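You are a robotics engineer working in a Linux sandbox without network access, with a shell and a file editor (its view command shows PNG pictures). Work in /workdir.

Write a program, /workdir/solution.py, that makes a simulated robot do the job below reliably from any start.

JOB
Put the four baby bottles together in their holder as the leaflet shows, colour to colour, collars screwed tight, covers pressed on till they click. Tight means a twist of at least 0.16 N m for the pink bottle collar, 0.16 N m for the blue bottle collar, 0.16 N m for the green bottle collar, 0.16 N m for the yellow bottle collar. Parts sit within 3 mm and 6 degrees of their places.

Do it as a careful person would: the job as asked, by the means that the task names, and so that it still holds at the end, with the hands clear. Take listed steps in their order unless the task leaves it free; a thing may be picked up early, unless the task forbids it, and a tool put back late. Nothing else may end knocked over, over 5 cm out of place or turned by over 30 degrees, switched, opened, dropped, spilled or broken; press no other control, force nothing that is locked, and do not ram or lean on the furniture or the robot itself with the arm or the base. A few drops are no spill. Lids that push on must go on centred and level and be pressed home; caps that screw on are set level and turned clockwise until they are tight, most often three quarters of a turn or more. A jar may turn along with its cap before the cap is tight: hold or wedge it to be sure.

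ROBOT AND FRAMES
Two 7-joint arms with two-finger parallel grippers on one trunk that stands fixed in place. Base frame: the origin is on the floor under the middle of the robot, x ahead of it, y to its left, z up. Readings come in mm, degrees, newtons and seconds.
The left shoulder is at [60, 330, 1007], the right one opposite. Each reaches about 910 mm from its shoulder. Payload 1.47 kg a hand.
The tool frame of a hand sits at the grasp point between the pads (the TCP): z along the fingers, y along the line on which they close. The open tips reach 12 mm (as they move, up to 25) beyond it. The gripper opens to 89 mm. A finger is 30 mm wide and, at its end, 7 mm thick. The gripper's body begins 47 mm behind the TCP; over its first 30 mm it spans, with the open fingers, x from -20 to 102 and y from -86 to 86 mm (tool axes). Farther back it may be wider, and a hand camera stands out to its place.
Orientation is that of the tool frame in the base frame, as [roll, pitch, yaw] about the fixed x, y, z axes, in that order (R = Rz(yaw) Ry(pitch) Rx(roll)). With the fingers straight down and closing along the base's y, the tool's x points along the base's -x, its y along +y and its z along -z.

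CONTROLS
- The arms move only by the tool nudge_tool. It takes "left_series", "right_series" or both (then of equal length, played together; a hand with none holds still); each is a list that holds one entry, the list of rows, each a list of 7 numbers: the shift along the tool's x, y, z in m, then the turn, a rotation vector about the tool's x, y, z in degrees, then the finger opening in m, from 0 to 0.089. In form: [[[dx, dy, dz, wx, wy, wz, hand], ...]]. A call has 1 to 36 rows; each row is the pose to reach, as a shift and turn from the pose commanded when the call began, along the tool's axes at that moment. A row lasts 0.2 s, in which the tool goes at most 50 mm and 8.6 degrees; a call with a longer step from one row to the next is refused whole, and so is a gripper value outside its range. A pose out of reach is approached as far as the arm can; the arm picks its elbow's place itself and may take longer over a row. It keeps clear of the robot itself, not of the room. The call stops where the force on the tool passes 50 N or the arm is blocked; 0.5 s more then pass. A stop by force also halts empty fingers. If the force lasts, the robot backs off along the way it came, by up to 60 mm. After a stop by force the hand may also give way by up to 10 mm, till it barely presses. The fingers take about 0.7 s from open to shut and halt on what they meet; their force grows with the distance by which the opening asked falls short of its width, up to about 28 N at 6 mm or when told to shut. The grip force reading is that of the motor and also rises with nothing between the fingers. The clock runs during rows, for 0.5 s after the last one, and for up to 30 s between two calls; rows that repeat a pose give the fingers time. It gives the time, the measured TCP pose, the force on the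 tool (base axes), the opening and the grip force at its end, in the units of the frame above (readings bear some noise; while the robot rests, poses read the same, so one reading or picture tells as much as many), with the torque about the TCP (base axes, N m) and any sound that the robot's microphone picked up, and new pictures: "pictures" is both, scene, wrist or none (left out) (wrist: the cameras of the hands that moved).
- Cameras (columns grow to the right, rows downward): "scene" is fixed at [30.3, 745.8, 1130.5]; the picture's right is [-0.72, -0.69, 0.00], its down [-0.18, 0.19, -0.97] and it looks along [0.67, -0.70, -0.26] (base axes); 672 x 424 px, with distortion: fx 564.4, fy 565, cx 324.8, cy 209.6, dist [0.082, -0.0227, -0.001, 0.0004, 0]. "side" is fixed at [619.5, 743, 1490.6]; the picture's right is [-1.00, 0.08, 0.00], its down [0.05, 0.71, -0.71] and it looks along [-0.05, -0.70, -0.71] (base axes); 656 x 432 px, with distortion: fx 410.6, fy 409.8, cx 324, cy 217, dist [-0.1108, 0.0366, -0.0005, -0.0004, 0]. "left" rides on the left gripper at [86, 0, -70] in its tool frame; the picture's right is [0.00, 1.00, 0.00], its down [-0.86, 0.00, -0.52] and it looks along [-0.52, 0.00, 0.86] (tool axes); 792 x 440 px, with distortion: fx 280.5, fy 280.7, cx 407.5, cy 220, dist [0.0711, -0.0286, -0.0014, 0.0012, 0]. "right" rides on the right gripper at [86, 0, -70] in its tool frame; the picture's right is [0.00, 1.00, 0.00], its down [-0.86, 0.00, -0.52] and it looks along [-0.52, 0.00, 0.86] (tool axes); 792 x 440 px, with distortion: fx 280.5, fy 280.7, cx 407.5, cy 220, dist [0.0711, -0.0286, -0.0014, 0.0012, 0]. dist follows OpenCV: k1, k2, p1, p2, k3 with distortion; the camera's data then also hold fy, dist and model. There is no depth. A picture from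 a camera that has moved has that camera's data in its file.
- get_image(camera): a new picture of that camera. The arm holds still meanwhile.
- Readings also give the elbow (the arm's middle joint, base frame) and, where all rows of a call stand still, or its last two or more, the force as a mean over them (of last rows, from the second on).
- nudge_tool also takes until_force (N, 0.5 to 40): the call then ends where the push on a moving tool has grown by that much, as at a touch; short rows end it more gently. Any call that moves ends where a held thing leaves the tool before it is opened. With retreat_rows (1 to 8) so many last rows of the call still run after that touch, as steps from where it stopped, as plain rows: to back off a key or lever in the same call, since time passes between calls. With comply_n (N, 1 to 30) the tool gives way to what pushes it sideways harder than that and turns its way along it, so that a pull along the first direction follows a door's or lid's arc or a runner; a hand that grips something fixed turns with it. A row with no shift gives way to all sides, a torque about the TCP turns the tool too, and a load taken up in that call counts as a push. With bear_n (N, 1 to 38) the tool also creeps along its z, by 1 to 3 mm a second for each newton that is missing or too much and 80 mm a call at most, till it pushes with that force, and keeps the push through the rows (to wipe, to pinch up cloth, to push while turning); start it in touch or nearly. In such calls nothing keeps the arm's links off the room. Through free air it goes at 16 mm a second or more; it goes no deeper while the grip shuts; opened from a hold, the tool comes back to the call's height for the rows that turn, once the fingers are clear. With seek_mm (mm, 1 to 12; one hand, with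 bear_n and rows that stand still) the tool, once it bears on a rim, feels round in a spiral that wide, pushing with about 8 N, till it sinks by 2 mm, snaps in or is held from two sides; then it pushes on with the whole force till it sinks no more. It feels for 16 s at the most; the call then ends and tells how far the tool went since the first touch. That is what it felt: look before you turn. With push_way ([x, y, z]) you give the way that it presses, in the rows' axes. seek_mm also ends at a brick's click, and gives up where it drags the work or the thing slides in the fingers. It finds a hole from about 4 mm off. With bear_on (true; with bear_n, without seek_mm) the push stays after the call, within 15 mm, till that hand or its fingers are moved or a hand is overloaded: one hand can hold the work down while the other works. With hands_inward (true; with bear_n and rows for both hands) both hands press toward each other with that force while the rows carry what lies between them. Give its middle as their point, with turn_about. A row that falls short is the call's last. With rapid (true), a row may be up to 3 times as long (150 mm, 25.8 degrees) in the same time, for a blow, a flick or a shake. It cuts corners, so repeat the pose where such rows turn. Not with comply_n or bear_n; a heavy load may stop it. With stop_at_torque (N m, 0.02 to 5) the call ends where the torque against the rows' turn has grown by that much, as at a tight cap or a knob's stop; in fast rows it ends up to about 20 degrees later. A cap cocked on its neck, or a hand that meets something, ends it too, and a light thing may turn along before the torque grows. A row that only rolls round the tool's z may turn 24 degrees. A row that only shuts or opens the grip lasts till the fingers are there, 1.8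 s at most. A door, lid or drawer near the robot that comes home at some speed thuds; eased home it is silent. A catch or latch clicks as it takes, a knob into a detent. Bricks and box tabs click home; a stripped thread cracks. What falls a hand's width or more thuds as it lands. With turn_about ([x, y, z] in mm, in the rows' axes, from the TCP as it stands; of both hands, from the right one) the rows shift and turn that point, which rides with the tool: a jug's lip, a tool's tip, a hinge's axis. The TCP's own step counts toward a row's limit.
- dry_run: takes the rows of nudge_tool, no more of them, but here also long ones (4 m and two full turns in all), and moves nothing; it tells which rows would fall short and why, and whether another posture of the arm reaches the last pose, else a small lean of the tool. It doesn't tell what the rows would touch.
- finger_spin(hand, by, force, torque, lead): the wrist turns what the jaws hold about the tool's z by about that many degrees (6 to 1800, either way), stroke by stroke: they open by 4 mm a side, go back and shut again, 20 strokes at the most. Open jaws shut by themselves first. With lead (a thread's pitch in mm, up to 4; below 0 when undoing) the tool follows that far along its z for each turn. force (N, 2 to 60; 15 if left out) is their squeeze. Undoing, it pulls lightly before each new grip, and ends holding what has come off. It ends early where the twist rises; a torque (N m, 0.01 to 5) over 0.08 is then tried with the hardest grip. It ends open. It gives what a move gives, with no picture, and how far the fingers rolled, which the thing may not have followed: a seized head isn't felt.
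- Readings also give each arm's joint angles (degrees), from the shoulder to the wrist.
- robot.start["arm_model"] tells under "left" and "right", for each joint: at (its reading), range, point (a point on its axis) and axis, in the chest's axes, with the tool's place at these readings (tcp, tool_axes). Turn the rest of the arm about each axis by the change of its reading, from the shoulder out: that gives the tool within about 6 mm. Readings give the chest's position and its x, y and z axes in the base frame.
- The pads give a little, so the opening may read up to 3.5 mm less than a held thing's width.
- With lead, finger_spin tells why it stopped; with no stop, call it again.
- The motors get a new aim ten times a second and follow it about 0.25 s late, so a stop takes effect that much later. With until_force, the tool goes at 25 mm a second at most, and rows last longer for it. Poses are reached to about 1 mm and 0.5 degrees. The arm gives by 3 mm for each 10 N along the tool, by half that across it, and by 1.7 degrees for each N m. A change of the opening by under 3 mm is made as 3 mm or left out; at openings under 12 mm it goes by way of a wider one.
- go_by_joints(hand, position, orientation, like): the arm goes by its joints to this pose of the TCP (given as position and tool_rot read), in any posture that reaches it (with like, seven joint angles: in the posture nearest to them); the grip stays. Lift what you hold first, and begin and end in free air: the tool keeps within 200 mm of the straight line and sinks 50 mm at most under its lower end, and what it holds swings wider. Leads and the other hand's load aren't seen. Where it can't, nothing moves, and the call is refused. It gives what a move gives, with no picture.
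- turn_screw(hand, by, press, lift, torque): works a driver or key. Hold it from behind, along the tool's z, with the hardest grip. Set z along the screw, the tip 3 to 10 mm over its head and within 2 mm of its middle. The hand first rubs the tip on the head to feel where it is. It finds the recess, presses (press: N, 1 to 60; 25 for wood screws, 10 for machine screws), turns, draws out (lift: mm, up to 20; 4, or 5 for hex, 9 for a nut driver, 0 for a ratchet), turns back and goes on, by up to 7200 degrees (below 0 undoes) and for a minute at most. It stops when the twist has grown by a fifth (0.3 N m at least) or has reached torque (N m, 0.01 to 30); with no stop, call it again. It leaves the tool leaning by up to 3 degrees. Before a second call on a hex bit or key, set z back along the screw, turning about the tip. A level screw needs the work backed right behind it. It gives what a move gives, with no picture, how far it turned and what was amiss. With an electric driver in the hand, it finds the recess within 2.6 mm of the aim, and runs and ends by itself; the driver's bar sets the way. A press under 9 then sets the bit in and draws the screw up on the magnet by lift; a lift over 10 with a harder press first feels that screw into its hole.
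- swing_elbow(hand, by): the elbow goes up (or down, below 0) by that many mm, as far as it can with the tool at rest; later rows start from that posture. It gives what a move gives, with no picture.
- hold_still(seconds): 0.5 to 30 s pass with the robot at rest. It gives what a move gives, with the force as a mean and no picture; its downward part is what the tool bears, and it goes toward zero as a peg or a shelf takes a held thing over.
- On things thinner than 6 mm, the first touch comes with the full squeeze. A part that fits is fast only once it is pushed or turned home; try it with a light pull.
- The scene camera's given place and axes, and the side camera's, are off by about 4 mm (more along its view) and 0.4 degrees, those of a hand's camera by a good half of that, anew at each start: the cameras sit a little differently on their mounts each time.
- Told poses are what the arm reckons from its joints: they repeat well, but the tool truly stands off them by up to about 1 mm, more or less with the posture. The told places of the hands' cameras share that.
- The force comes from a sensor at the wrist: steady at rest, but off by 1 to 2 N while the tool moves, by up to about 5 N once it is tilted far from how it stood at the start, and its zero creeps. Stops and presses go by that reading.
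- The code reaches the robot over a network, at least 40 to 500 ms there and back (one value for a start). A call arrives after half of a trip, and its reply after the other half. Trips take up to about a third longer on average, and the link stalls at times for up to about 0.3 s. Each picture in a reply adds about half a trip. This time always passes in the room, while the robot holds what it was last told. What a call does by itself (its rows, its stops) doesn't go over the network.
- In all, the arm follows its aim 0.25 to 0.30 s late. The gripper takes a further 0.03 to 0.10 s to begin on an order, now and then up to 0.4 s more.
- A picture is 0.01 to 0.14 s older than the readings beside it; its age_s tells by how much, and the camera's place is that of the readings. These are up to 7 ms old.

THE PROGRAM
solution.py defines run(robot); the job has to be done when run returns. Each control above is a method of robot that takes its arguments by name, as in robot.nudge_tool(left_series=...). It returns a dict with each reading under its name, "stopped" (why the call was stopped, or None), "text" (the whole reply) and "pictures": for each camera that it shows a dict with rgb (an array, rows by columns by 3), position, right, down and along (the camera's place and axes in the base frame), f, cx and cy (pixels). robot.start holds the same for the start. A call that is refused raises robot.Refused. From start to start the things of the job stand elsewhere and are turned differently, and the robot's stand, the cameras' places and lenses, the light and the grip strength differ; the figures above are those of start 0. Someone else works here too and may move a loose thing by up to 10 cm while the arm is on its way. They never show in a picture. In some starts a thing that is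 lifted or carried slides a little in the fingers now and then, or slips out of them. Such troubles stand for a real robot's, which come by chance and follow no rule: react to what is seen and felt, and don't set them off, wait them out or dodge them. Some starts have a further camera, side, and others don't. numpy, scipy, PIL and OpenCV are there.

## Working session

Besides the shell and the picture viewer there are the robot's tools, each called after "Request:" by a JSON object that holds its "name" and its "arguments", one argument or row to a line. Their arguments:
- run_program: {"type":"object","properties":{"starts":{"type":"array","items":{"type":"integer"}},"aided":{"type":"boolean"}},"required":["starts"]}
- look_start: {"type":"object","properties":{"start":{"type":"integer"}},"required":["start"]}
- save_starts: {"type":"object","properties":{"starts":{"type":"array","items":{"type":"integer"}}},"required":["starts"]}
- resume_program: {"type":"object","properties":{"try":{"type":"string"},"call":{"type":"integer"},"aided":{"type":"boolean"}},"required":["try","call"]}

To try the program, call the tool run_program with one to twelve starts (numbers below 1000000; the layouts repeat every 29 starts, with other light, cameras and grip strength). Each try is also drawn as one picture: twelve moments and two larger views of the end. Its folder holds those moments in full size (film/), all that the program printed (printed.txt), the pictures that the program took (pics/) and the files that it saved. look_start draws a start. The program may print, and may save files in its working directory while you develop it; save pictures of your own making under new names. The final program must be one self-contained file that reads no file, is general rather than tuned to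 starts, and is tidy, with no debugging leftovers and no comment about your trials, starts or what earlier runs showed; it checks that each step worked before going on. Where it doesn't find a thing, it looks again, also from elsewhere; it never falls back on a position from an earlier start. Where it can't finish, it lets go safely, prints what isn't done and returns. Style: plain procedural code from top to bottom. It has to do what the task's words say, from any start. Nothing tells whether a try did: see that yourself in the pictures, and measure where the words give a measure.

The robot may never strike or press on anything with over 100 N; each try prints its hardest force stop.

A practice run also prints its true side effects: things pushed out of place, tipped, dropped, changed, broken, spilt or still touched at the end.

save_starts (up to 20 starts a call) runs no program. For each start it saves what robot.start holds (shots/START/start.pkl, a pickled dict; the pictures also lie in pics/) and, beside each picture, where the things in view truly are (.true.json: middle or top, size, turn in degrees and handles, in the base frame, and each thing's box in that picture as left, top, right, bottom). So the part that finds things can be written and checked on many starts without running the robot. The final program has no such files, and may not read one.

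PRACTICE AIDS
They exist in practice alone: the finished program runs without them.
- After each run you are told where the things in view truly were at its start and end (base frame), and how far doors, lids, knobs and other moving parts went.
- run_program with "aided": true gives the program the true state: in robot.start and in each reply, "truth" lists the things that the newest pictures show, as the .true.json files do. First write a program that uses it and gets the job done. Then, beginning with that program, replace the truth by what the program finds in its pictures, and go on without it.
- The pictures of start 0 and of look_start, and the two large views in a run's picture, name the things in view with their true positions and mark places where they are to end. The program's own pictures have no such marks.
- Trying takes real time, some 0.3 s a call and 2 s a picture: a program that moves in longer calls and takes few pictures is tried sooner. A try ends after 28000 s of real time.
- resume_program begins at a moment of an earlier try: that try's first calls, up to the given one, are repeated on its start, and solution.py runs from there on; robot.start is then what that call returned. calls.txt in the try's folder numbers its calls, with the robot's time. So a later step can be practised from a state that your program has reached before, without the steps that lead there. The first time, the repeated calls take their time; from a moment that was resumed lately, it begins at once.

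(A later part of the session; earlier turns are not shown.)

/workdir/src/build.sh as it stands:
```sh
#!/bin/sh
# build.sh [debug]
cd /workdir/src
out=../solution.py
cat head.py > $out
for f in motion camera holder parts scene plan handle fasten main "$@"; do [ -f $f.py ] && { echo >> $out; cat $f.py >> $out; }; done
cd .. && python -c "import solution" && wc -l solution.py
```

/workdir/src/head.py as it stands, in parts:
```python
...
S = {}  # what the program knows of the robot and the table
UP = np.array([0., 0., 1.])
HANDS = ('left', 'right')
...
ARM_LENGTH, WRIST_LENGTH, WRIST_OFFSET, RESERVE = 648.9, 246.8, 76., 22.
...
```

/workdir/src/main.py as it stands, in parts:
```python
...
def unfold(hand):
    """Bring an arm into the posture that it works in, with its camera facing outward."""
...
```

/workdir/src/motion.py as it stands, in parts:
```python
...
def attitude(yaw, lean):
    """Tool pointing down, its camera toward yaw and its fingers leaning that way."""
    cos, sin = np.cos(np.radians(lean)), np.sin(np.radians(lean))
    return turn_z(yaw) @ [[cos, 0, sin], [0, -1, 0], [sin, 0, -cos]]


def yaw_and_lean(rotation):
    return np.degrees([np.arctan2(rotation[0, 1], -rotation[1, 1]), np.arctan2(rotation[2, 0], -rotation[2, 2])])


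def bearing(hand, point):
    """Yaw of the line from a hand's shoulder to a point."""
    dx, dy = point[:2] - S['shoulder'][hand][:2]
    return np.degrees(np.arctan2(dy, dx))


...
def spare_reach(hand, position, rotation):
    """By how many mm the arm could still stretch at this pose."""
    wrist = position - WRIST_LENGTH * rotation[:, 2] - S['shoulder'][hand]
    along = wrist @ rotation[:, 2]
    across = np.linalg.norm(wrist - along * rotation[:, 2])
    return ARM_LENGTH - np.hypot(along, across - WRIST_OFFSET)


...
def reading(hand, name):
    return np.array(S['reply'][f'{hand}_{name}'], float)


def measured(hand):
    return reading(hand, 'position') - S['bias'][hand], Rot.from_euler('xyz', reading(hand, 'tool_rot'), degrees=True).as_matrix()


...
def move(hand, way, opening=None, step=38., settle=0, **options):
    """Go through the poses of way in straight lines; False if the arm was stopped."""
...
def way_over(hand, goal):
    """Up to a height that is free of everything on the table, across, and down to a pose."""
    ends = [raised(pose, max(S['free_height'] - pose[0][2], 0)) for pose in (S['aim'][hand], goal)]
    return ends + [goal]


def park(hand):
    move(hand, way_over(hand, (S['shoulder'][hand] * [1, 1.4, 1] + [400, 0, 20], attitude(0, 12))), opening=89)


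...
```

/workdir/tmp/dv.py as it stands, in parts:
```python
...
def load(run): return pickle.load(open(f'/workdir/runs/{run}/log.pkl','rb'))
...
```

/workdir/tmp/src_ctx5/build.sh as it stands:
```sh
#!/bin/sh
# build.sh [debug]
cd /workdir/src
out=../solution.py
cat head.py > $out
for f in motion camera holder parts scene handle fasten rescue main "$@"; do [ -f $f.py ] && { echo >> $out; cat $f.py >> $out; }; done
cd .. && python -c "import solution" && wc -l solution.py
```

```bash
cd /workdir; for r in 59 60; do echo == $r; grep -v "LOOSE\|neighbours\|feel_holder" runs/029_start$r/trace.txt | sed "s/{'pink.*//" | cut -c1-200; done
```

```text
== 59
26 89 SURVEY pic 16 cpu 22 20 loose of 20 
26 89 plan_step bottle green -> plan left bottle/gr(568.5 299.2 740.5) f0.86 (750.4 65.7 745.5) w-2.1 take -3/14 leave -21/14 
31 123 take -> bottle/gr(-15.8 0.0 65.2)ax(2.4 -0.0 -9.7) f0.97 gap 50.6 F(0.00 0.10 0.00) T(-0.58 -0.10 0.51) t0 
DROP bottle green bottle/gr(550.3 305.1 762.7)ax(-2.9 -4.0 8.7) f0.97
43 160 SURVEY pic 26 cpu 94 20 loose of 20 
FALLEN bottle/gr(550.6 283.7 768.2)ax(-4.4 -9.0 -0.2) f0.66  T(1.1 -0.3 1.4) t90
RIGHTING plan right bottle/gr(550.6 283.7 768.2)ax(-4.4 -9.0 -0.2) f0.66 (550.4 -295.3 740.5) w-3.0 take 51/60 leave 4/-30
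48 203 take -> bottle/gr(30.5 0.0 63.5)ax(-5.2 0.0 -8.6) f0.70 gap 51.8 F(0.20 -0.10 0.20) T(-2.2 -4.9 2.4) t90 
51 214 lower -> 5.99 gap 51.5 F(-0.40 0.20 0.20) 
53 217 lower -> 5.79 gap 51.5 F(-0.10 0.40 0.00) 
55 220 lower -> 5.09 gap 51.5 F(0.00 0.40 -0.20) 
57 223 set_down (550.4 -295.3 740.5) -> None 
66 253 SURVEY pic 36 cpu 92 20 loose of 20 
66 253 plan_step bottle green -> plan left bottle/gr(545.6 -293.5 740.5) f0.84 (750.4 65.7 745.5) w-3.4 take -52/24 leave -21/24 
71 297 take -> bottle/gr(-23.0 -0.0 64.3)ax(4.0 0.0 -9.1) f0.96 gap 50.9 F(0.00 0.10 0.20) T(-0.07 0.05 0.51) t0 
72 305 bring_near -> bottle/gr(-23.2 0.0 63.8)ax(4.0 -0.0 -9.1) f1.00 gap 50.9 F(0.00 0.00 0.00) T(0.1 -0.3 1.1) t0 
74 310 lower -> 0.40 gap 50.9 F(0.0 0.0 0.6) 
74 310 seat_load -> True gap 50.9 F(0.0 0.0 0.6) 
76 314 let_go -> bottle/gr(751.0 65.1 745.5) f0.80 T(-0.03 0.09 0.51) t0 
76 314 put_on -> True 
76 314 plan_step vent green -> plan right vent/(766.8 -163.8 751.0) f1.40 (751.0 65.1 785.5) w-4.1 take 13/28 leave 30/28 
82 329 take -> vent/(-37.8 0.0 79.7)ax(4.7 0.0 -8.8) f1.28 gap 33.9 F(0.1 0.1 1.4) T(-1.3 -0.1 -0.5) t0 
DROP vent green vent/(620.0 34.5 751.4)ax(-4.8 1.4 8.7) f1.28
94 369 SURVEY pic 50 cpu 69 19 loose of 19 
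FALLEN vent/(642.8 38.9 744.4)ax(-9.6 -1.4 2.2) f0.88  T(-0.5 -0.6 0.9) t77
RIGHTING None
94 369 plan_step teat green -> plan left teat/(646.4 -12.0 740.5) f0.96 (751.0 65.1 848.5) w-1.8 take -30/14 leave -21/14 
99 410 take -> teat/(-11.7 0.0 52.1)ax(2.4 0.0 -9.7) f0.99 gap 8.0 F(0.20 0.10 0.00) T(-0.9 0.6 0.5) t1 
DROP teat green teat/(516.4 296.1 847.0)ax(8.6 2.0 4.7) f0.99
111 450 SURVEY pic 60 cpu 122 19 loose of 19 
111 450 plan_step collar blue -> plan left collar/bl(588.7 212.8 740.5) f1.23 (750.5 143.7 838.0) w-3.0 take -12/14 leave -15/14 
117 496 take -> collar/bl(-6.7 0.0 27.8)ax(2.4 0.0 -9.7) f1.00 gap 47.7 F(-0.30 0.20 0.10) T(-0.8 0.3 0.5) t0 
DROP collar blue collar/bl(534.8 296.0 859.6)ax(8.4 -2.8 4.7) f1.00
129 533 SURVEY pic 70 cpu 133 19 loose of 19 
FALLEN collar/bl(601.3 273.3 764.7)ax(0.0 0.0 -10.0) f1.08  T(0.3 0.3 0.7) t180
RIGHTING plan left collar/bl(601.3 273.3 764.7)ax(0.0 0.0 -10.0) f1.08 (577.9 244.7 764.3) w-6.0 take -6/60 leave -9/-30
135 579 take -> collar/bl(4.5 -0.0 11.8)ax(-8.7 0.0 5.0) f0.76 gap 46.4 F(0.20 0.20 0.10) T(-0.6 -0.0 0.7) t180 
136 583 lower -> inf gap 46.4 F(0.10 0.30 -0.10) 
137 585 lower -> inf gap 46.4 F(0.10 0.10 0.00) 
138 586 lower -> inf gap 46.4 F(0.10 0.10 -0.10) 
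140 589 set_down (577.9 244.7 764.3) -> None 
149 610 SURVEY pic 80 cpu 496 18 loose of 19 
FALLEN collar/bl(535.3 252.3 764.7)ax(0.0 0.0 -10.0) f1.13  T(-34.7 -0.7 -20.3) t109
RIGHTING plan left collar/bl(535.3 252.3 764.7)ax(0.0 0.0 -10.0) f1.13 (535.3 223.4 764.3) w-5.4 take -9/-30 leave -29/60
158 655 take -> None gap 67.8 F(-0.40 0.00 -0.10) 
167 675 SURVEY pic 90 cpu 331 18 loose of 19 
FALLEN collar/bl(535.2 252.3 764.7)ax(0.0 0.0 -10.0) f1.14  T(-34.8 -0.7 -20.3) t109
RIGHTING plan left collar/bl(535.2 252.3 764.7)ax(0.0 0.0 -10.0) f1.14 (555.6 215.9 764.3) w-5.4 take -9/60 leave -29/-30
173 722 take -> collar/bl(5.0 -0.0 12.1)ax(-8.7 0.0 5.0) f0.81 gap 47.7 F(0.00 0.10 0.40) T(-0.2 -0.3 0.7) t180 
175 728 lower -> -0.95 gap 47.7 F(-0.1 -0.3 1.1) 
177 731 set_down (555.6 215.9 764.3) -> None 
186 761 SURVEY pic 100 cpu 190 19 loose of 19 
FALLEN collar/bl(552.5 211.1 764.3)ax(-8.8 4.7 0.0) f0.88  T(-0.1 0.7 0.3) t90
RIGHTING plan left collar/bl(552.5 211.1 764.3)ax(-8.8 4.7 0.0) f0.88 (570.4 244.7 740.5) w-2.8 take -30/60 leave -9/-30
192 808 take -> collar/bl(8.6 -0.0 30.1)ax(-5.0 0.0 -8.7) f0.89 gap 47.7 F(0.20 0.10 0.10) T(-0.7 0.0 0.3) t90 
193 811 lower -> inf gap 47.7 F(0.30 0.10 0.20) 
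194 812 lower -> inf gap 47.7 F(0.30 0.00 0.20) 
195 814 lower -> inf gap 47.7 F(0.30 0.00 0.30) 
197 816 set_down (570.4 244.7 740.5) -> None 
206 837 SURVEY pic 110 cpu 498 18 loose of 19 
206 837 plan_step cover blue -> plan left cover/bl(569.2 -121.9 740.5) f0.88 (750.5 143.7 852.5) w-2.6 take -42/14 leave -15/14 
   UNSEEN pic 110 cover/bl(569.2 -121.9 740.5) f0.88 -> cover/bl(554.9 -136.1 740.5) f0.00
208 872 take -> None gap 88.3 F(0.00 0.00 0.00) 
217 893 SURVEY pic 119 cpu 212 18 loose of 19 
217 893 plan_step cover blue -> plan left cover/bl(569.1 -121.9 740.5) f0.92 (750.5 143.7 852.5) w-2.6 take -42/14 leave -15/14 
   UNSEEN pic 119 cover/bl(569.1 -121.9 740.5) f0.92 -> cover/bl(554.9 -136.1 740.5) f0.00
219 928 take -> None gap 88.3 F(0.00 0.00 0.00) 
228 957 SURVEY pic 128 cpu 160 19 loose of 19 
237 1016 SURVEY pic 136 cpu 73 19 loose of 19 
== 60
26 80 SURVEY pic 16 cpu 21 20 loose of 20 
26 80 plan_step bottle green -> plan left bottle/gr(565.5 325.8 740.6) f0.87 (750.8 67.4 745.6) w-2.2 take -0/14 leave -21/14 
31 110 take -> bottle/gr(-16.1 -0.0 65.0)ax(2.4 0.0 -9.7) f1.06 gap 50.8 F(0.10 0.00 0.20) T(-1.2 0.5 0.6) t0 
DROP bottle green bottle/gr(551.0 315.9 762.7)ax(-2.5 4.3 8.7) f1.06
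43 143 SURVEY pic 26 cpu 94 20 loose of 20 
FALLEN bottle/gr(534.6 338.3 768.3)ax(-5.6 8.3 -0.2) f0.60  T(0.2 2.0 2.5) t91
RIGHTING plan left bottle/gr(534.6 338.3 768.3)ax(-5.6 8.3 -0.2) f0.60 (580.8 276.4 740.6) w-4.0 take -47/60 leave -6/-30
49 188 take -> bottle/gr(30.2 0.0 63.7)ax(-5.2 -0.0 -8.6) f0.53 gap 51.5 F(0.10 -0.10 0.10) T(-2.4 4.5 2.5) t91 
   STOP 50 stopped in row 7 (left hand): the held thing left the tool; the commanded pose is now the measured one (530.9 347.1 820.6) (0.20 -0.10 0.10) 
50 190 lower -> inf gap 0.0 F(0.20 -0.10 0.10) 
52 193 set_down (580.8 276.4 740.6) -> None 
61 219 SURVEY pic 36 cpu 91 20 loose of 20 
FALLEN bottle/gr(552.7 326.5 768.3)ax(-7.2 6.9 -0.2) f0.63  T(0.4 1.5 1.5) t90
RIGHTING plan left bottle/gr(552.7 326.5 768.3)ax(-7.2 6.9 -0.2) f0.63 (580.8 276.4 740.6) w-3.7 take -32/60 leave -6/-30
67 264 take -> bottle/gr(29.5 0.0 64.1)ax(-5.2 -0.0 -8.6) f0.58 gap 54.8 F(0.10 -0.10 0.40) T(-0.2 3.8 1.5) t90 
69 269 lower -> 3.85 gap 54.8 F(0.00 0.20 0.40) 
71 271 set_down (580.8 276.4 740.6) -> None 
80 298 SURVEY pic 46 cpu 91 20 loose of 20 
80 298 plan_step bottle green -> plan left bottle/gr(576.3 266.8 740.6) f0.87 (750.8 67.4 745.6) w-2.4 take -7/14 leave -21/14 
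86 343 take -> bottle/gr(-15.9 0.0 65.4)ax(2.4 -0.0 -9.7) f1.04 gap 52.0 F(-0.30 0.10 0.20) T(-1.1 1.5 0.6) t0 
87 348 bring_near -> bottle/gr(-15.5 -0.0 65.1)ax(2.4 0.0 -9.7) f0.93 gap 52.0 F(0.00 0.00 0.00) T(-0.5 1.7 0.5) t0 
89 352 lower -> -0.02 gap 52.0 F(-0.1 -0.2 0.7) 
89 352 seat_load -> True gap 52.0 F(-0.1 -0.2 0.7) 
91 355 let_go -> bottle/gr(751.6 68.0 745.6) f0.85 T(-0.4 2.0 0.6) t0 
91 355 put_on -> True 
91 355 plan_step vent green -> plan right vent/(781.1 -152.3 751.1) f1.47 (751.6 68.0 785.6) w-4.0 take 14/28 leave 30/28 
97 370 take -> vent/(-37.4 0.0 79.1)ax(4.7 -0.0 -8.8) f1.32 gap 34.5 F(0.10 0.00 0.10) T(0.2 1.3 -0.4) t0 
DROP vent green vent/(631.7 -14.2 752.2)ax(-4.7 -1.6 8.7) f1.32
109 404 SURVEY pic 60 cpu 74 19 loose of 19 
FALLEN vent/(645.9 -9.9 744.5)ax(-1.0 -9.7 2.2) f1.03  T(-0.5 0.6 1.0) t77
RIGHTING None
109 404 plan_step teat green -> plan left teat/(647.4 46.9 740.6) f1.03 (751.6 68.0 848.6) w-1.8 take -26/14 leave -21/14 
114 444 take -> teat/(-11.6 0.0 52.6)ax(2.4 -0.0 -9.7) f1.04 gap 8.0 F(-0.10 -0.10 0.00) T(-0.5 2.2 0.6) t0 
DROP teat green teat/(522.7 354.5 847.2)ax(7.9 3.9 4.7) f1.04
126 480 SURVEY pic 70 cpu 128 19 loose of 19 
126 480 plan_step collar blue -> plan left collar/bl(564.8 216.5 740.6) f1.21 (750.8 145.4 838.1) w-2.9 take -28/14 leave -15/14 
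132 523 take -> collar/bl(-6.5 -0.0 28.2)ax(2.4 0.0 -9.7) f1.19 gap 46.8 F(-0.10 0.00 0.10) T(-1.1 1.6 0.6) t0 
DROP collar blue collar/bl(531.9 297.1 859.7)ax(8.8 1.0 4.7) f1.19
144 556 SURVEY pic 80 cpu 133 19 loose of 19 
FALLEN collar/bl(569.0 282.3 764.8)ax(0.0 0.0 -10.0) f1.06  T(0.0 1.3 0.8) t180
RIGHTING plan left collar/bl(569.0 282.3 764.8)ax(0.0 0.0 -10.0) f1.06 (568.3 246.4 764.4) w-5.9 take 11/60 leave -9/-30
150 601 take -> collar/bl(4.6 0.0 12.3)ax(-8.7 -0.0 5.0) f0.90 gap 48.0 F(-0.10 0.00 0.30) T(-0.6 0.6 0.8) t180 
152 606 lower -> 0.24 gap 48.0 F(-0.2 -0.1 0.6) 
154 608 set_down (568.3 246.4 764.4) -> None 
163 636 SURVEY pic 90 cpu 133 19 loose of 19 
FALLEN collar/bl(569.0 255.0 764.4)ax(-9.9 1.4 0.0) f0.87  T(0.1 1.7 0.4) t90
RIGHTING plan left collar/bl(569.0 255.0 764.4)ax(-9.9 1.4 0.0) f0.87 (550.8 246.4 740.6) w-2.3 take -8/60 leave -10/-30
169 682 take -> collar/bl(8.9 0.0 29.6)ax(-5.0 0.0 -8.7) f0.88 gap 47.2 F(-0.20 0.20 0.00) T(-0.5 0.8 0.4) t90 
171 686 lower -> 0.48 gap 47.2 F(-0.1 0.3 0.6) 
173 688 set_down (550.8 246.4 740.6) -> None 
182 716 SURVEY pic 100 cpu 134 19 loose of 19 
182 716 plan_step cover blue -> plan left cover/bl(563.4 -97.3 740.6) f0.97 (750.8 145.4 852.6) w-2.5 take -40/14 leave -15/14 
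188 762 take -> cover/bl(-7.8 0.0 32.6)ax(2.4 0.0 -9.7) f1.05 gap 42.0 F(0.10 0.10 0.20) T(0.1 2.2 0.1) t0 
DROP cover blue cover/bl(640.9 105.9 794.1) f1.05
200 796 SURVEY pic 110 cpu 122 19 loose of 19 
FALLEN cover/bl(611.2 -31.1 766.0)ax(1.0 9.9 -0.5) f0.96  T(-0.5 1.2 0.8) t93
RIGHTING None
```

```bash
cd /workdir && ls runs/029_start59; sed -n '133,141p;156,159p;190,197p;206,209p' runs/029_start59/calls.txt | cut -c1-260
```

```text
calls.txt
film
film.png
log.pkl
pics
printed.txt
solution.py
trace.txt
133 574.7 s nudge_tool
134 577.3 s nudge_tool
135 579.1 s nudge_tool
136 583.2 s nudge_tool
137 585.3 s nudge_tool
138 586.5 s nudge_tool
139 587.8 s nudge_tool
140 589.1 s nudge_tool
141 590.2 s nudge_tool
156 652.0 s nudge_tool
157 653.7 s nudge_tool
158 654.8 s nudge_tool
159 655.8 s nudge_tool
190 802.5 s nudge_tool
191 805.9 s nudge_tool
192 807.9 s nudge_tool
193 811.2 s nudge_tool
194 812.5 s nudge_tool
195 813.8 s nudge_tool
196 815.1 s nudge_tool
197 816.4 s nudge_tool
206 837.1 s nudge_tool
207 871.1 s nudge_tool
208 872.3 s nudge_tool
209 873.6 s nudge_tool
```

View /workdir/runs/029_start59/film.png

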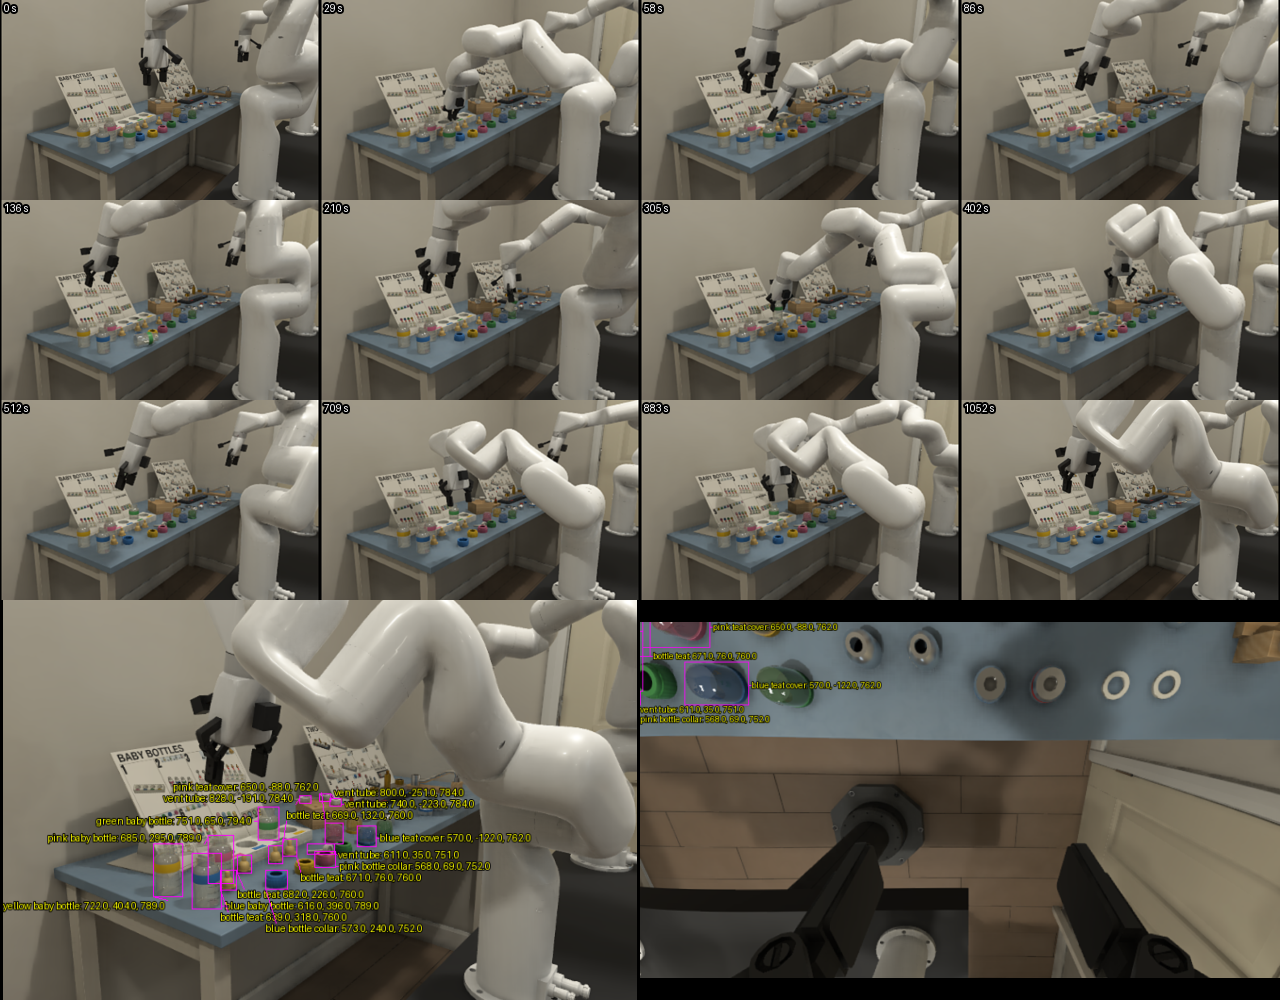

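```bash
cd /workdir && cat > solution.py <<'EOF'
def run(robot):
    for k in ('left_position','left_tool_rot','left_joint angles','left_elbow','right_position','right_joint angles','right_elbow'): print(k, robot.start[k])
    print(robot.start['text'][:600])
    print(robot.start['arm_model']['left']['range'] if 'arm_model' in robot.start else None)
EOF
python - <<'EOF'
import pickle
s=pickle.load(open('/workdir/shots/0/start.pkl','rb'))
for h in('left','right'):
    for k,v in s['arm_model'][h].items(): print(h,k,v)
EOF
```

```text
left at [87.32, -30.63, -63.35, 119.66, -27.89, 76.8, -145.5]
left range [[-175.0, 175.0], [-116.0, 118.0], [-175.0, 175.0], [-3.0, 181.0], [-175.0, 175.0], [-95.0, 178.0], [-175.0, 175.0]]
left point [[60.0, 330.0, 0.0], [60.0, 330.0, 0.0], [53.0, 479.1, 252.1], [100.8, 461.1, 264.1], [409.3, 293.6, 253.0], [409.3, 293.6, 253.0], [472.1, 250.6, 156.1]]
left axis [[0.0, 0.0, -1.0], [0.9989, 0.0467, 0.0], [0.0238, -0.5089, -0.8605], [0.4121, 0.7892, -0.4554], [-0.8033, 0.5506, 0.2273], [0.5654, 0.8248, 0.0002], [-0.001, 0.0005, 1.0]]
left slides [False, False, False, False, False, False, False]
left tcp [472.2, 250.5, 6.3]
left tool_axes [[-1.0, -0.0012, -0.001], [-0.0012, 1.0, -0.0005], [0.001, -0.0005, -1.0]]
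right at [83.2, -21.23, -52.02, 124.45, -17.68, 70.0, -140.61]
right range [[-175.0, 175.0], [-116.0, 118.0], [-175.0, 175.0], [-3.0, 181.0], [-175.0, 175.0], [-95.0, 178.0], [-175.0, 175.0]]
right point [[60.0, -330.0, 0.0], [60.0, -330.0, 0.0], [47.4, -435.4, 273.1], [92.1, -410.4, 284.8], [375.2, -208.3, 236.5], [375.2, -208.3, 236.5], [433.8, -160.1, 139.4]]
right axis [[0.0, 0.0, 1.0], [-0.993, 0.1184, 0.0], [-0.0429, -0.3596, 0.9321], [-0.5241, 0.8024, 0.2855], [0.7256, 0.5962, -0.3436], [-0.6348, 0.7727, 0.0002], [-0.0013, -0.0008, -1.0]]
right slides [False, False, False, False, False, False, False]
right tcp [433.6, -160.2, -10.4]
right tool_axes [[-1.0, -0.0002, 0.0013], [-0.0002, 1.0, -0.0008], [-0.0013, -0.0008, -1.0]]
```

Request:
{"name": "resume_program", "arguments": {
  "try": "029_start59",
  "call": 136
}}

```text
start 59: the program ran to its end; ended at 583 s after 0 calls; force stops 0; side effects: bb collar blue is still touched; picture: runs/030_start59/film.png
truly, at the start (base frame, mm): pink baby bottle middle [685.0, 295.0, 789.0], turned -106.0 degrees; vent tube middle [768.0, -163.0, 784.0], turned -115.0 degrees; bottle teat middle [682.0, 226.0, 760.0], turned -75.0 degrees; blue baby bottle middle [616.0, 396.0, 789.0], turned -98.0 degrees; vent tube middle [740.0, -223.0, 784.0], turned -115.0 degrees; bottle teat middle [669.0, 132.0, 760.0], turned -88.0 degrees; green baby bottle middle [569.0, 299.0, 789.0], turned -78.0 degrees; vent tube middle [828.0, -191.0, 784.0], turned -115.0 degrees; bottle teat middle [671.0, 76.0, 760.0], turned -92.0 degrees; yellow baby bottle middle [722.0, 404.0, 789.0], turned -61.0 degrees; vent tube middle [800.0, -251.0, 784.0], turned -115.0 degrees; bottle teat middle [647.0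, -11.0, 760.0], turned -103.0 degrees; pink bottle collar middle [568.0, 69.0, 752.0], turned -89.0 degrees; pink teat cover middle [650.0, -88.0, 762.0], turned -82.0 degrees; blue bottle collar middle [589.0, 213.0, 752.0], turned -96.0 degrees; blue teat cover middle [570.0, -122.0, 762.0], turned -70.0 degrees
truly, at the end (base frame, mm): pink baby bottle middle [685.0, 295.0, 789.0], turned -106.0 degrees; vent tube middle [611.0, 35.0, 751.0], turned 116.0 degrees; bottle teat middle [682.0, 226.0, 760.0], turned -75.0 degrees; blue baby bottle middle [616.0, 396.0, 789.0], turned -98.0 degrees; vent tube middle [740.0, -223.0, 784.0], turned -115.0 degrees; bottle teat middle [669.0, 132.0, 760.0], turned -88.0 degrees; green baby bottle middle [751.0, 65.0, 794.0], turned -69.0 degrees; vent tube middle [828.0, -191.0, 784.0], turned -115.0 degrees; bottle teat middle [671.0, 76.0, 760.0], turned -92.0 degrees; yellow baby bottle middle [722.0, 404.0, 789.0], turned -61.0 degrees; vent tube middle [800.0, -251.0, 784.0], turned -115.0 degrees; bottle teat middle [639.0, 318.0, 760.0], turned -69.0 degrees; pink bottle collar middle [568.0, 69.0, 752.0], turned -89.0 degrees; pink teat cover middle [650.0, -88.0, 762.0], turned -82.0 degrees; blue bottle collar middle [572.0, 254.0, 773.0], turned -117.0 degrees; blue teat cover middle [570.0, -122.0, 762.0], turned -70.0 degrees
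left_position [581.1, 252.5, 789.8]
left_tool_rot [179.8, 11.1, -8.8]
left_joint angles [175.7, -81.5, -116.2, 34.8, 120.1, -93.2, -162.1]
left_elbow [356.1, 305.0, 1028.0]
right_position [460.6, -462.0, 1027.0]
right_joint angles [50.7, -41.1, -55.6, 127.9, -35.6, 68.5, 9.9]
right_elbow [-14.2, -489.0, 1247.0]
time_s: 583.2
left_position: [581.1, 252.5, 789.8]
left_tool_rot: [179.8, 11.1, -8.8]
left_ft_force: [0.2, -0.4, -0.5]
left_ft_torque: [0.04, 0.04, -0.02]
left_finger_gap: 46.4
left_grip_force: 28.2
left_joint angles: [175.7, -81.5, -116.2, 34.8, 120.1, -93.2, -162.1]
left_elbow: [356.1, 305.0, 1028.0]
left hand out of reach, approached as far as the arm can: row 11 (row 11: joint 1, 6 at its end (1 is at the shoulder); short by 2.0 mm and 4.0 degrees)
right_position: [460.6, -462.0, 1027.0]
right_tool_rot: [179.9, -11.9, 0.1]
right_ft_force: [-0.3, -0.1, 0.4]
right_ft_torque: [0.01, 0.0, 0.0]
[[-175.0, 175.0], [-116.0, 118.0], [-175.0, 175.0], [-3.0, 181.0], [-175.0, 175.0], [-95.0, 178.0], [-175.0, 175.0]]
```

Request:
{"name": "resume_program", "arguments": {
  "try": "029_start59",
  "call": 99
}}

```text
start 59: the program ran to its end; ended at 411 s after 0 calls; force stops 0; side effects: bb teat3 is still touched; picture: runs/031_start59/film.png
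truly, at the start (base frame, mm): pink baby bottle middle [685.0, 295.0, 789.0], turned -106.0 degrees; vent tube middle [768.0, -163.0, 784.0], turned -115.0 degrees; bottle teat middle [682.0, 226.0, 760.0], turned -75.0 degrees; blue baby bottle middle [616.0, 396.0, 789.0], turned -98.0 degrees; vent tube middle [740.0, -223.0, 784.0], turned -115.0 degrees; bottle teat middle [669.0, 132.0, 760.0], turned -88.0 degrees; green baby bottle middle [569.0, 299.0, 789.0], turned -78.0 degrees; vent tube middle [828.0, -191.0, 784.0], turned -115.0 degrees; bottle teat middle [671.0, 76.0, 760.0], turned -92.0 degrees; yellow baby bottle middle [722.0, 404.0, 789.0], turned -61.0 degrees; vent tube middle [800.0, -251.0, 784.0], turned -115.0 degrees; bottle teat middle [647.0, -11.0, 760.0], turned -103.0 degrees; pink bottle collar middle [568.0, 69.0, 752.0], turned -89.0 degrees; pink teat cover middle [650.0, -88.0, 762.0], turned -82.0 degrees; blue bottle collar middle [589.0, 213.0, 752.0], turned -96.0 degrees; blue teat cover middle [570.0, -122.0, 762.0], turned -70.0 degrees
truly, at the end (base frame, mm): pink baby bottle middle [685.0, 295.0, 789.0], turned -106.0 degrees; vent tube middle [611.0, 35.0, 751.0], turned 116.0 degrees; bottle teat middle [682.0, 226.0, 760.0], turned -75.0 degrees; blue baby bottle middle [616.0, 396.0, 789.0], turned -98.0 degrees; vent tube middle [740.0, -223.0, 784.0], turned -115.0 degrees; bottle teat middle [669.0, 132.0, 760.0], turned -88.0 degrees; green baby bottle middle [751.0, 65.0, 794.0], turned -69.0 degrees; vent tube middle [828.0, -191.0, 784.0], turned -115.0 degrees; bottle teat middle [671.0, 76.0, 760.0], turned -92.0 degrees; yellow baby bottle middle [722.0, 404.0, 789.0], turned -61.0 degrees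; vent tube middle [800.0, -251.0, 784.0], turned -115.0 degrees; bottle teat middle [647.0, -11.0, 760.0], turned -103.0 degrees; pink bottle collar middle [568.0, 69.0, 752.0], turned -89.0 degrees; pink teat cover middle [650.0, -88.0, 762.0], turned -82.0 degrees; blue bottle collar middle [589.0, 213.0, 752.0], turned -96.0 degrees; blue teat cover middle [570.0, -122.0, 762.0], turned -70.0 degrees
left_position [645.3, -9.7, 793.8]
left_tool_rot [179.9, -13.9, -30.3]
left_joint angles [173.6, -56.7, -129.6, 85.6, -55.3, 48.3, 29.5]
left_elbow [325.8, 319.1, 1140.1]
right_position [460.4, -461.9, 1026.8]
right_joint angles [49.0, -40.0, -54.8, 128.3, -34.1, 67.4, 8.6]
right_elbow [-15.9, -483.1, 1250.9]
time_s: 410.4
left_position: [645.3, -9.7, 793.8]
left_tool_rot: [179.9, -13.9, -30.3]
left_ft_force: [0.3, -0.5, -0.2]
left_mean force: [0.16, -0.54, -0.15]
left_ft_torque: [0.06, 0.04, -0.01]
left_finger_gap: 8.0
left_grip_force: 27.8
left_joint angles: [173.6, -56.7, -129.6, 85.6, -55.3, 48.3, 29.5]
left_elbow: [325.8, 319.1, 1140.1]
right_position: [460.4, -461.9, 1026.8]
right_tool_rot: [180.0, -12.2, 0.2]
right_ft_force: [-0.1, 0.0, 0.2]
right_mean force: [0.08, 0.02, 0.27]
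right_ft_torque: [0.0, 0.01, -0.01]
right_finger_gap: 89.0
right_grip_force: 0.1
right_joint angles: [49.0, -40.0, 
[[-175.0, 175.0], [-116.0, 118.0], [-175.0, 175.0], [-3.0, 181.0], [-175.0, 175.0], [-95.0, 178.0], [-175.0, 175.0]]
```

```bash
cd /workdir && cat > tmp/post.py <<'EOF'

def run(robot):
    S.clear()
    S.update(robot=robot, reply=robot.start, heard='', busy=None, aim={}, white={}, loose=[], vain=[], opening=dict.fromkeys(HANDS, 89), agreed=dict.fromkeys(HANDS, 1),
             bias=dict.fromkeys(HANDS, np.zeros(3)), zero=dict.fromkeys(HANDS, np.zeros(3)),
             shoulder={hand: np.add(robot.start['chest position'], robot.start['arm_model'][hand]['point'][0]) for hand in HANDS})
    out = open('trace.txt', 'w')
    for hand in HANDS: unfold(hand)
    S['free_height'] = 950
    for hand in HANDS: park(hand)
    for name, like in (('A', [0, 0, 0, 120, 0, 50, 0]), ('B', [-100, 35, 120, 125, -30, 70, 0])):
        for hand in HANDS:
            home = S['shoulder'][hand] * [1, 1.2, 1] + [440, 0, 20]
            try: S['reply'] = robot.go_by_joints(hand=hand, position=home.tolist(), orientation=Rot.from_matrix(attitude(0, 12)).as_euler('xyz', degrees=True).tolist(), like=like)
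            except robot.Refused as e: print(name, hand, 'refused', e); continue
            S['aim'][hand] = measured(hand)
            print(name, hand, 'home', reading(hand, 'joint angles').round().astype(int).tolist(), reading(hand, 'elbow').round().tolist())
            rng = np.random.default_rng(1); J = []; short = 0; errs = []
            for i in range(36):
                while True:
                    p = np.array([rng.uniform(520, 780), rng.uniform(-280, 420) * np.sign(S['shoulder'][hand][1]), 875])
                    lean = rng.uniform(14, 42) if i < 24 else (-35, 58, 20)[i % 3]
                    r = attitude(bearing(hand, p) + rng.uniform(-50, 50), lean)
                    if min(spare_reach(hand, p, r), spare_reach(hand, p + 75 * UP, r)) > RESERVE and (lean > 0 or p[0] < 600): break
                ok = move(hand, way_over(hand, (p, r)))
                j = reading(hand, 'joint angles'); J.append(j)
                lines = [l for l in S['reply']['text'].split('\n') if 'out of reach' in l]
                short += bool(lines); errs.append(np.linalg.norm(measured(hand)[0] - p))
                print(name, hand, i, p.round().tolist(), np.round(yaw_and_lean(r)).tolist(), j.round().astype(int).tolist(), reading(hand, 'elbow').round().tolist(), 'err %.1f' % errs[-1], ok, lines[0][60:200] if lines else '', file=out, flush=True)
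            J = np.array(J)
            print(name, hand, 'short', short, 'err med %.1f' % np.median(errs), 'min', J.min(0).round().tolist(), 'max', J.max(0).round().tolist())
            park(hand)
EOF
src/build.sh && cat tmp/post.py >> solution.py && python -c "import solution"
```

```text
1376 solution.py
```

Request:
{"name": "run_program", "arguments": {
  "starts": [59],
  "aided": true
}}

```text
start 59: the program ran to its end; ended at 572 s after 156 calls; force stops 0; side effects: none; picture: runs/032_start59/film.png
truly, at the start (base frame, mm): pink baby bottle middle [685.0, 295.0, 789.0], turned -106.0 degrees; vent tube middle [768.0, -163.0, 784.0], turned -115.0 degrees; bottle teat middle [682.0, 226.0, 760.0], turned -75.0 degrees; blue baby bottle middle [616.0, 396.0, 789.0], turned -98.0 degrees; vent tube middle [740.0, -223.0, 784.0], turned -115.0 degrees; bottle teat middle [669.0, 132.0, 760.0], turned -88.0 degrees; green baby bottle middle [569.0, 299.0, 789.0], turned -78.0 degrees; vent tube middle [828.0, -191.0, 784.0], turned -115.0 degrees; bottle teat middle [671.0, 76.0, 760.0], turned -92.0 degrees; yellow baby bottle middle [722.0, 404.0, 789.0], turned -61.0 degrees; vent tube middle [800.0, -251.0, 784.0], turned -115.0 degrees; bottle teat middle [647.0, -11.0, 760.0], turned -103.0 degrees; pink bottle collar middle [568.0, 69.0, 752.0], turned -89.0 degrees; pink teat cover middle [650.0, -88.0, 762.0], turned -82.0 degrees; blue bottle collar middle [589.0, 213.0, 752.0], turned -96.0 degrees; blue teat cover middle [570.0, -122.0, 762.0], turned -70.0 degrees
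truly, at the end (base frame, mm): pink baby bottle middle [638.0, 329.0, 789.0], turned -106.0 degrees; vent tube middle [768.0, -163.0, 784.0], turned -115.0 degrees; bottle teat middle [682.0, 226.0, 760.0], turned -75.0 degrees; blue baby bottle middle [616.0, 396.0, 789.0], turned -98.0 degrees; vent tube middle [740.0, -223.0, 784.0], turned -115.0 degrees; bottle teat middle [669.0, 132.0, 760.0], turned -88.0 degrees; green baby bottle middle [569.0, 299.0, 789.0], turned -78.0 degrees; vent tube middle [828.0, -191.0, 784.0], turned -115.0 degrees; bottle teat middle [671.0, 76.0, 760.0], turned -92.0 degrees; yellow baby bottle middle [722.0, 404.0, 789.0], turned -61.0 degrees; vent tube middle [800.0, -251.0, 784.0], turned -115.0 degrees; bottle teat middle [647.0, -11.0, 760.0], turned -103.0 degrees; pink bottle collar middle [568.0, 69.0, 752.0], turned -89.0 degrees; pink teat cover middle [650.0, -88.0, 762.0], turned -82.0 degrees; blue bottle collar middle [589.0, 213.0, 752.0], turned -96.0 degrees; blue teat cover middle [570.0, -122.0, 762.0], turned -70.0 degrees
A left home [-8, -15, -2, 126, 2, 57, -10] [33.0, 328.0, 1303.0]
A left short 0 err med 0.7 min [-50.0, 3.0, -53.0, 61.0, -97.0, -4.0, -80.0] max [66.0, 66.0, 73.0, 139.0, 42.0, 100.0, 118.0]
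A right home [-8, -15, -1, 126, 2, 57, -10] [34.0, -327.0, 1303.0]
A right short 0 err med 0.8 min [-66.0, 3.0, -26.0, 56.0, -67.0, -4.0, -84.0] max [46.0, 65.0, 64.0, 139.0, 60.0, 103.0, 89.0]
B left home [-115, 37, 120, 124, -36, 67, 19] [35.0, 489.0, 1257.0]
B left short 0 err med 0.7 min [-97.0, 5.0, -39.0, 62.0, -100.0, -3.0, -63.0] max [55.0, 66.0, 84.0, 138.0, 21.0, 102.0, 118.0]
B right home [-115, 38, 120, 124, -37, 68, 20] [35.0, -492.0, 1255.0]
B right short 0 err med 0.8 min [-155.0, -66.0, -11.0, 56.0, -83.0, -4.0, -97.0] max [42.0, 66.0, 157.0, 142.0, 77.0, 103.0, 90.0]
```

```bash
cd /workdir && grep "^A left\|^B right" runs/032_start59/trace.txt | tr -d ',' | sed 's/\.0//g' | cut -c1-120
```

```text
A left 0 [653 385 875] [50 18] [-3 22 1 108 -22 40 64] [219 337 1259] err 0.6 True 
A left 1 [601 16 875] [-39 37] [5 24 23 123 -16 -1 0] [219 296 1256] err 0.9 True 
A left 2 [606 272 875] [-11 22] [-20 12 26 129 -7 18 0] [166 345 1285] err 0.3 True 
A left 3 [555 2 875] [-57 20] [-4 24 38 115 -10 29 -20] [217 309 1259] err 0.3 True 
A left 4 [770 227 875] [-31 29] [-16 41 27 89 -8 27 -23] [286 368 1197] err 0.8 True 
A left 5 [562 399 875] [-31 28] [-50 6 40 135 40 24 -77] [131 363 1294] err 0.9 True 
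A left 6 [682 264 875] [36 31] [-15 28 30 106 -60 42 89] [237 351 1245] err 0.9 True 
A left 7 [530 90 875] [-71 27] [-50 30 73 130 -17 24 -40] [201 420 1253] err 0.5 True 
A left 8 [687 317 875] [-25 31] [-47 32 47 115 -22 17 -14] [216 438 1236] err 0.6 True 
A left 9 [738 77 875] [5 28] [6 42 22 83 -45 38 56] [289 285 1192] err 0.5 True 
A left 10 [558 294 875] [25 33] [-12 3 17 139 -62 18 85] [126 329 1297] err 0.9 True 
A left 11 [570 282 875] [-47 19] [6 8 -5 128 26 34 -66] [151 324 1290] err 0.8 True 
A left 12 [742 323 875] [-3 39] [7 30 -4 109 29 3 -28] [251 311 1234] err 1.5 True 
A left 13 [729 395 875] [4 18] [10 34 -19 94 18 37 -13] [264 311 1223] err 0.4 True 
A left 14 [753 16 875] [-72 31] [12 54 12 61 20 49 -65] [318 264 1139] err 0.5 True 
A left 15 [695 363 875] [42 37] [50 38 -53 113 3 16 50] [224 201 1220] err 0.6 True 
A left 16 [692 -108 875] [-64 36] [22 48 14 76 19 28 -49] [289 223 1165] err 1 True 
A left 17 [618 -58 875] [-67 33] [15 33 20 101 24 23 -58] [248 261 1227] err 0.5 True 
A left 18 [548 163 875] [4 25] [26 5 -6 135 -28 19 49] [133 301 1294] err 0.6 True 
A left 19 [690 22 875] [-13 38] [34 33 -10 103 -27 8 40] [234 223 1224] err 0.8 True 
A left 20 [731 -41 875] [-59 29] [8 53 29 69 -8 38 -33] [317 270 1145] err 0.7 True 
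A left 21 [587 254 875] [-45 34] [-44 13 50 132 42 18 -80] [158 369 1286] err 0.4 True 
A left 22 [618 15 875] [-34 33] [7 26 21 116 -22 8 11] [227 290 1250] err 1.1 True 
A left 23 [672 308 875] [-16 34] [-27 22 28 124 0 4 -19] [207 376 1262] err 0.7 True 
A left 24 [552 234 875] [-42 -35] [-1 42 28 78 -28 100 -12] [290 309 1195] err 0.4 True 
A left 25 [622 -118 875] [-4 58] [38 38 7 95 -97 36 118] [228 188 1207] err 0.3 True 
A left 26 [621 402 875] [20 20] [-6 14 -1 122 -10 25 22] [181 343 1279] err 0.8 True 
A left 27 [561 386 875] [-28 -35] [-2 38 4 79 -17 95 -22] [282 334 1205] err 0.4 True 
A left 28 [653 -179 875] [-19 58] [66 54 -40 81 -64 0 102] [195 105 1147] err 1.3 True 
A left 29 [565 -146 875] [-40 20] [27 37 20 89 -22 37 17] [245 215 1210] err 1.2 True 
A left 30 [545 239 875] [4 -35] [-1 40 12 76 1 99 15] [289 323 1197] err 0.8 True 
A left 31 [678 -256 875] [-51 58] [30 66 18 63 -27 -4 7] [299 170 1083] err 0.9 True 
A left 32 [525 -223 875] [-78 20] [21 51 40 75 -27 47 -18] [283 208 1161] err 0.4 True 
A left 33 [537 395 875] [22 -35] [-22 38 15 81 0 96 15] [268 399 1209] err 0.7 True 
A left 34 [766 -35 875] [-2 58] [34 50 -8 75 -85 20 105] [278 190 1153] err 1 True 
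A left 35 [537 -164 875] [-68 20] [8 47 49 88 -36 43 -4] [290 260 1183] err 1.2 True 
B right 0 [653 -385 875] [40 18] [-69 52 74 105 -49 51 -19] [195 -536 1174] err 1.1 True 
B right 1 [601 -16 875] [21 37] [-17 32 49 115 -83 22 72] [248 -346 1238] err 0.8 True 
B right 2 [606 -272 875] [1 22] [-56 24 63 126 -49 28 40] [176 -419 1266] err 1 True 
B right 3 [555 -2 875] [10 20] [-14 32 56 111 -54 44 62] [247 -333 1239] err 1.4 True 
B right 4 [770 -227 875] [-14 29] [-20 46 41 86 -62 42 62] [296 -377 1183] err 0.9 True 
B right 5 [562 -399 875] [-46 28] [-47 7 43 133 -53 30 86] [137 -359 1293] err 0.4 True 
B right 6 [682 -264 875] [48 31] [-46 37 53 110 -9 25 -46] [229 -446 1223] err 0.8 True 
B right 7 [530 -90 875] [-17 27] [-12 13 45 126 -53 37 90] [169 -314 1283] err 0.3 True 
B right 8 [687 -317 875] [-23 31] [-26 26 31 111 -58 29 70] [224 -379 1250] err 0.7 True 
B right 9 [738 -77 875] [46 28] [-20 54 53 84 -42 37 -7] [316 -378 1152] err 1.1 True 
B right 10 [558 -294 875] [33 33] [-86 30 80 142 -37 10 -11] [123 -478 1257] err 1.6 True 
B right 11 [570 -282 875] [-36 19] [-118 -13 126 129 -8 30 53] [141 -266 1286] err 0.8 True 
B right 12 [742 -323 875] [-2 39] [-155 -33 157 106 48 6 -34] [251 -262 1225] err 0.5 True 
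B right 13 [729 -395 875] [-7 18] [-150 -42 136 92 40 43 -22] [272 -252 1201] err 0.7 True 
B right 14 [753 -16 875] [-23 31] [-123 -66 126 60 28 51 44] [246 -118 1100] err 0.7 True 
B right 15 [695 -363 875] [36 37] [-153 -32 139 107 77 44 -97] [242 -275 1236] err 0.4 True 
B right 16 [692 108 875] [6 36] [-106 -65 122 73 45 35 14] [181 -77 1107] err 1.6 True 
B right 17 [618 58 875] [3 33] [-91 -53 119 99 46 29 12] [111 -81 1161] err 1.3 True 
B right 18 [548 -163 875] [41 25] [-48 12 65 137 0 16 -28] [151 -360 1289] err 1.3 True 
B right 19 [690 -22 875] [39 38] [-4 38 30 103 -26 8 1] [277 -318 1210] err 0.9 True 
B right 20 [731 41 875] [-1 29] [28 50 6 67 -31 42 53] [285 -203 1155] err 0.6 True 
B right 21 [587 -254 875] [-29 34] [17 9 -5 131 -56 24 90] [153 -307 1289] err 0.6 True 
B right 22 [618 -15 875] [25 33] [21 24 7 116 -26 9 26] [212 -265 1254] err 1 True 
B right 23 [672 -308 875] [-11 34] [11 20 -11 122 -33 6 45] [206 -312 1266] err 0.7 True 
B right 24 [552 -234 875] [-20 -35] [0 39 5 79 11 95 23] [283 -323 1204] err 0.4 True 
B right 25 [622 118 875] [73 58] [-14 59 60 103 9 0 -71] [328 -349 1134] err 1.4 True 
B right 26 [621 -402 875] [5 20] [-40 17 33 123 -8 24 -8] [174 -390 1275] err 0.8 True 
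B right 27 [561 -386 875] [-41 -35] [-33 41 27 80 1 93 34] [263 -433 1198] err 0.2 True 
B right 28 [653 179 875] [62 58] [2 64 45 85 -46 -4 -6] [338 -283 1103] err 0.8 True 
B right 29 [565 146 875] [47 20] [12 44 41 88 -38 41 18] [279 -250 1192] err 0.9 True 
B right 30 [545 -239 875] [26 -35] [-9 45 35 75 -25 103 2] [299 -337 1184] err 0.7 True 
B right 31 [678 256 875] [36 58] [36 65 7 56 -73 6 69] [287 -155 1086] err 1.4 True 
B right 32 [525 223 875] [22 20] [33 48 30 73 -41 52 52] [253 -174 1171] err 0.6 True 
B right 33 [537 -395 875] [7 -35] [-20 39 23 80 -17 99 -2] [275 -389 1204] err 1 True 
B right 34 [766 35 875] [53 58] [-11 66 50 82 -21 0 -34] [344 -344 1094] err 0.6 True 
B right 35 [537 164 875] [24 20] [42 35 8 89 -20 39 38] [214 -184 1216] err 1 True 
```

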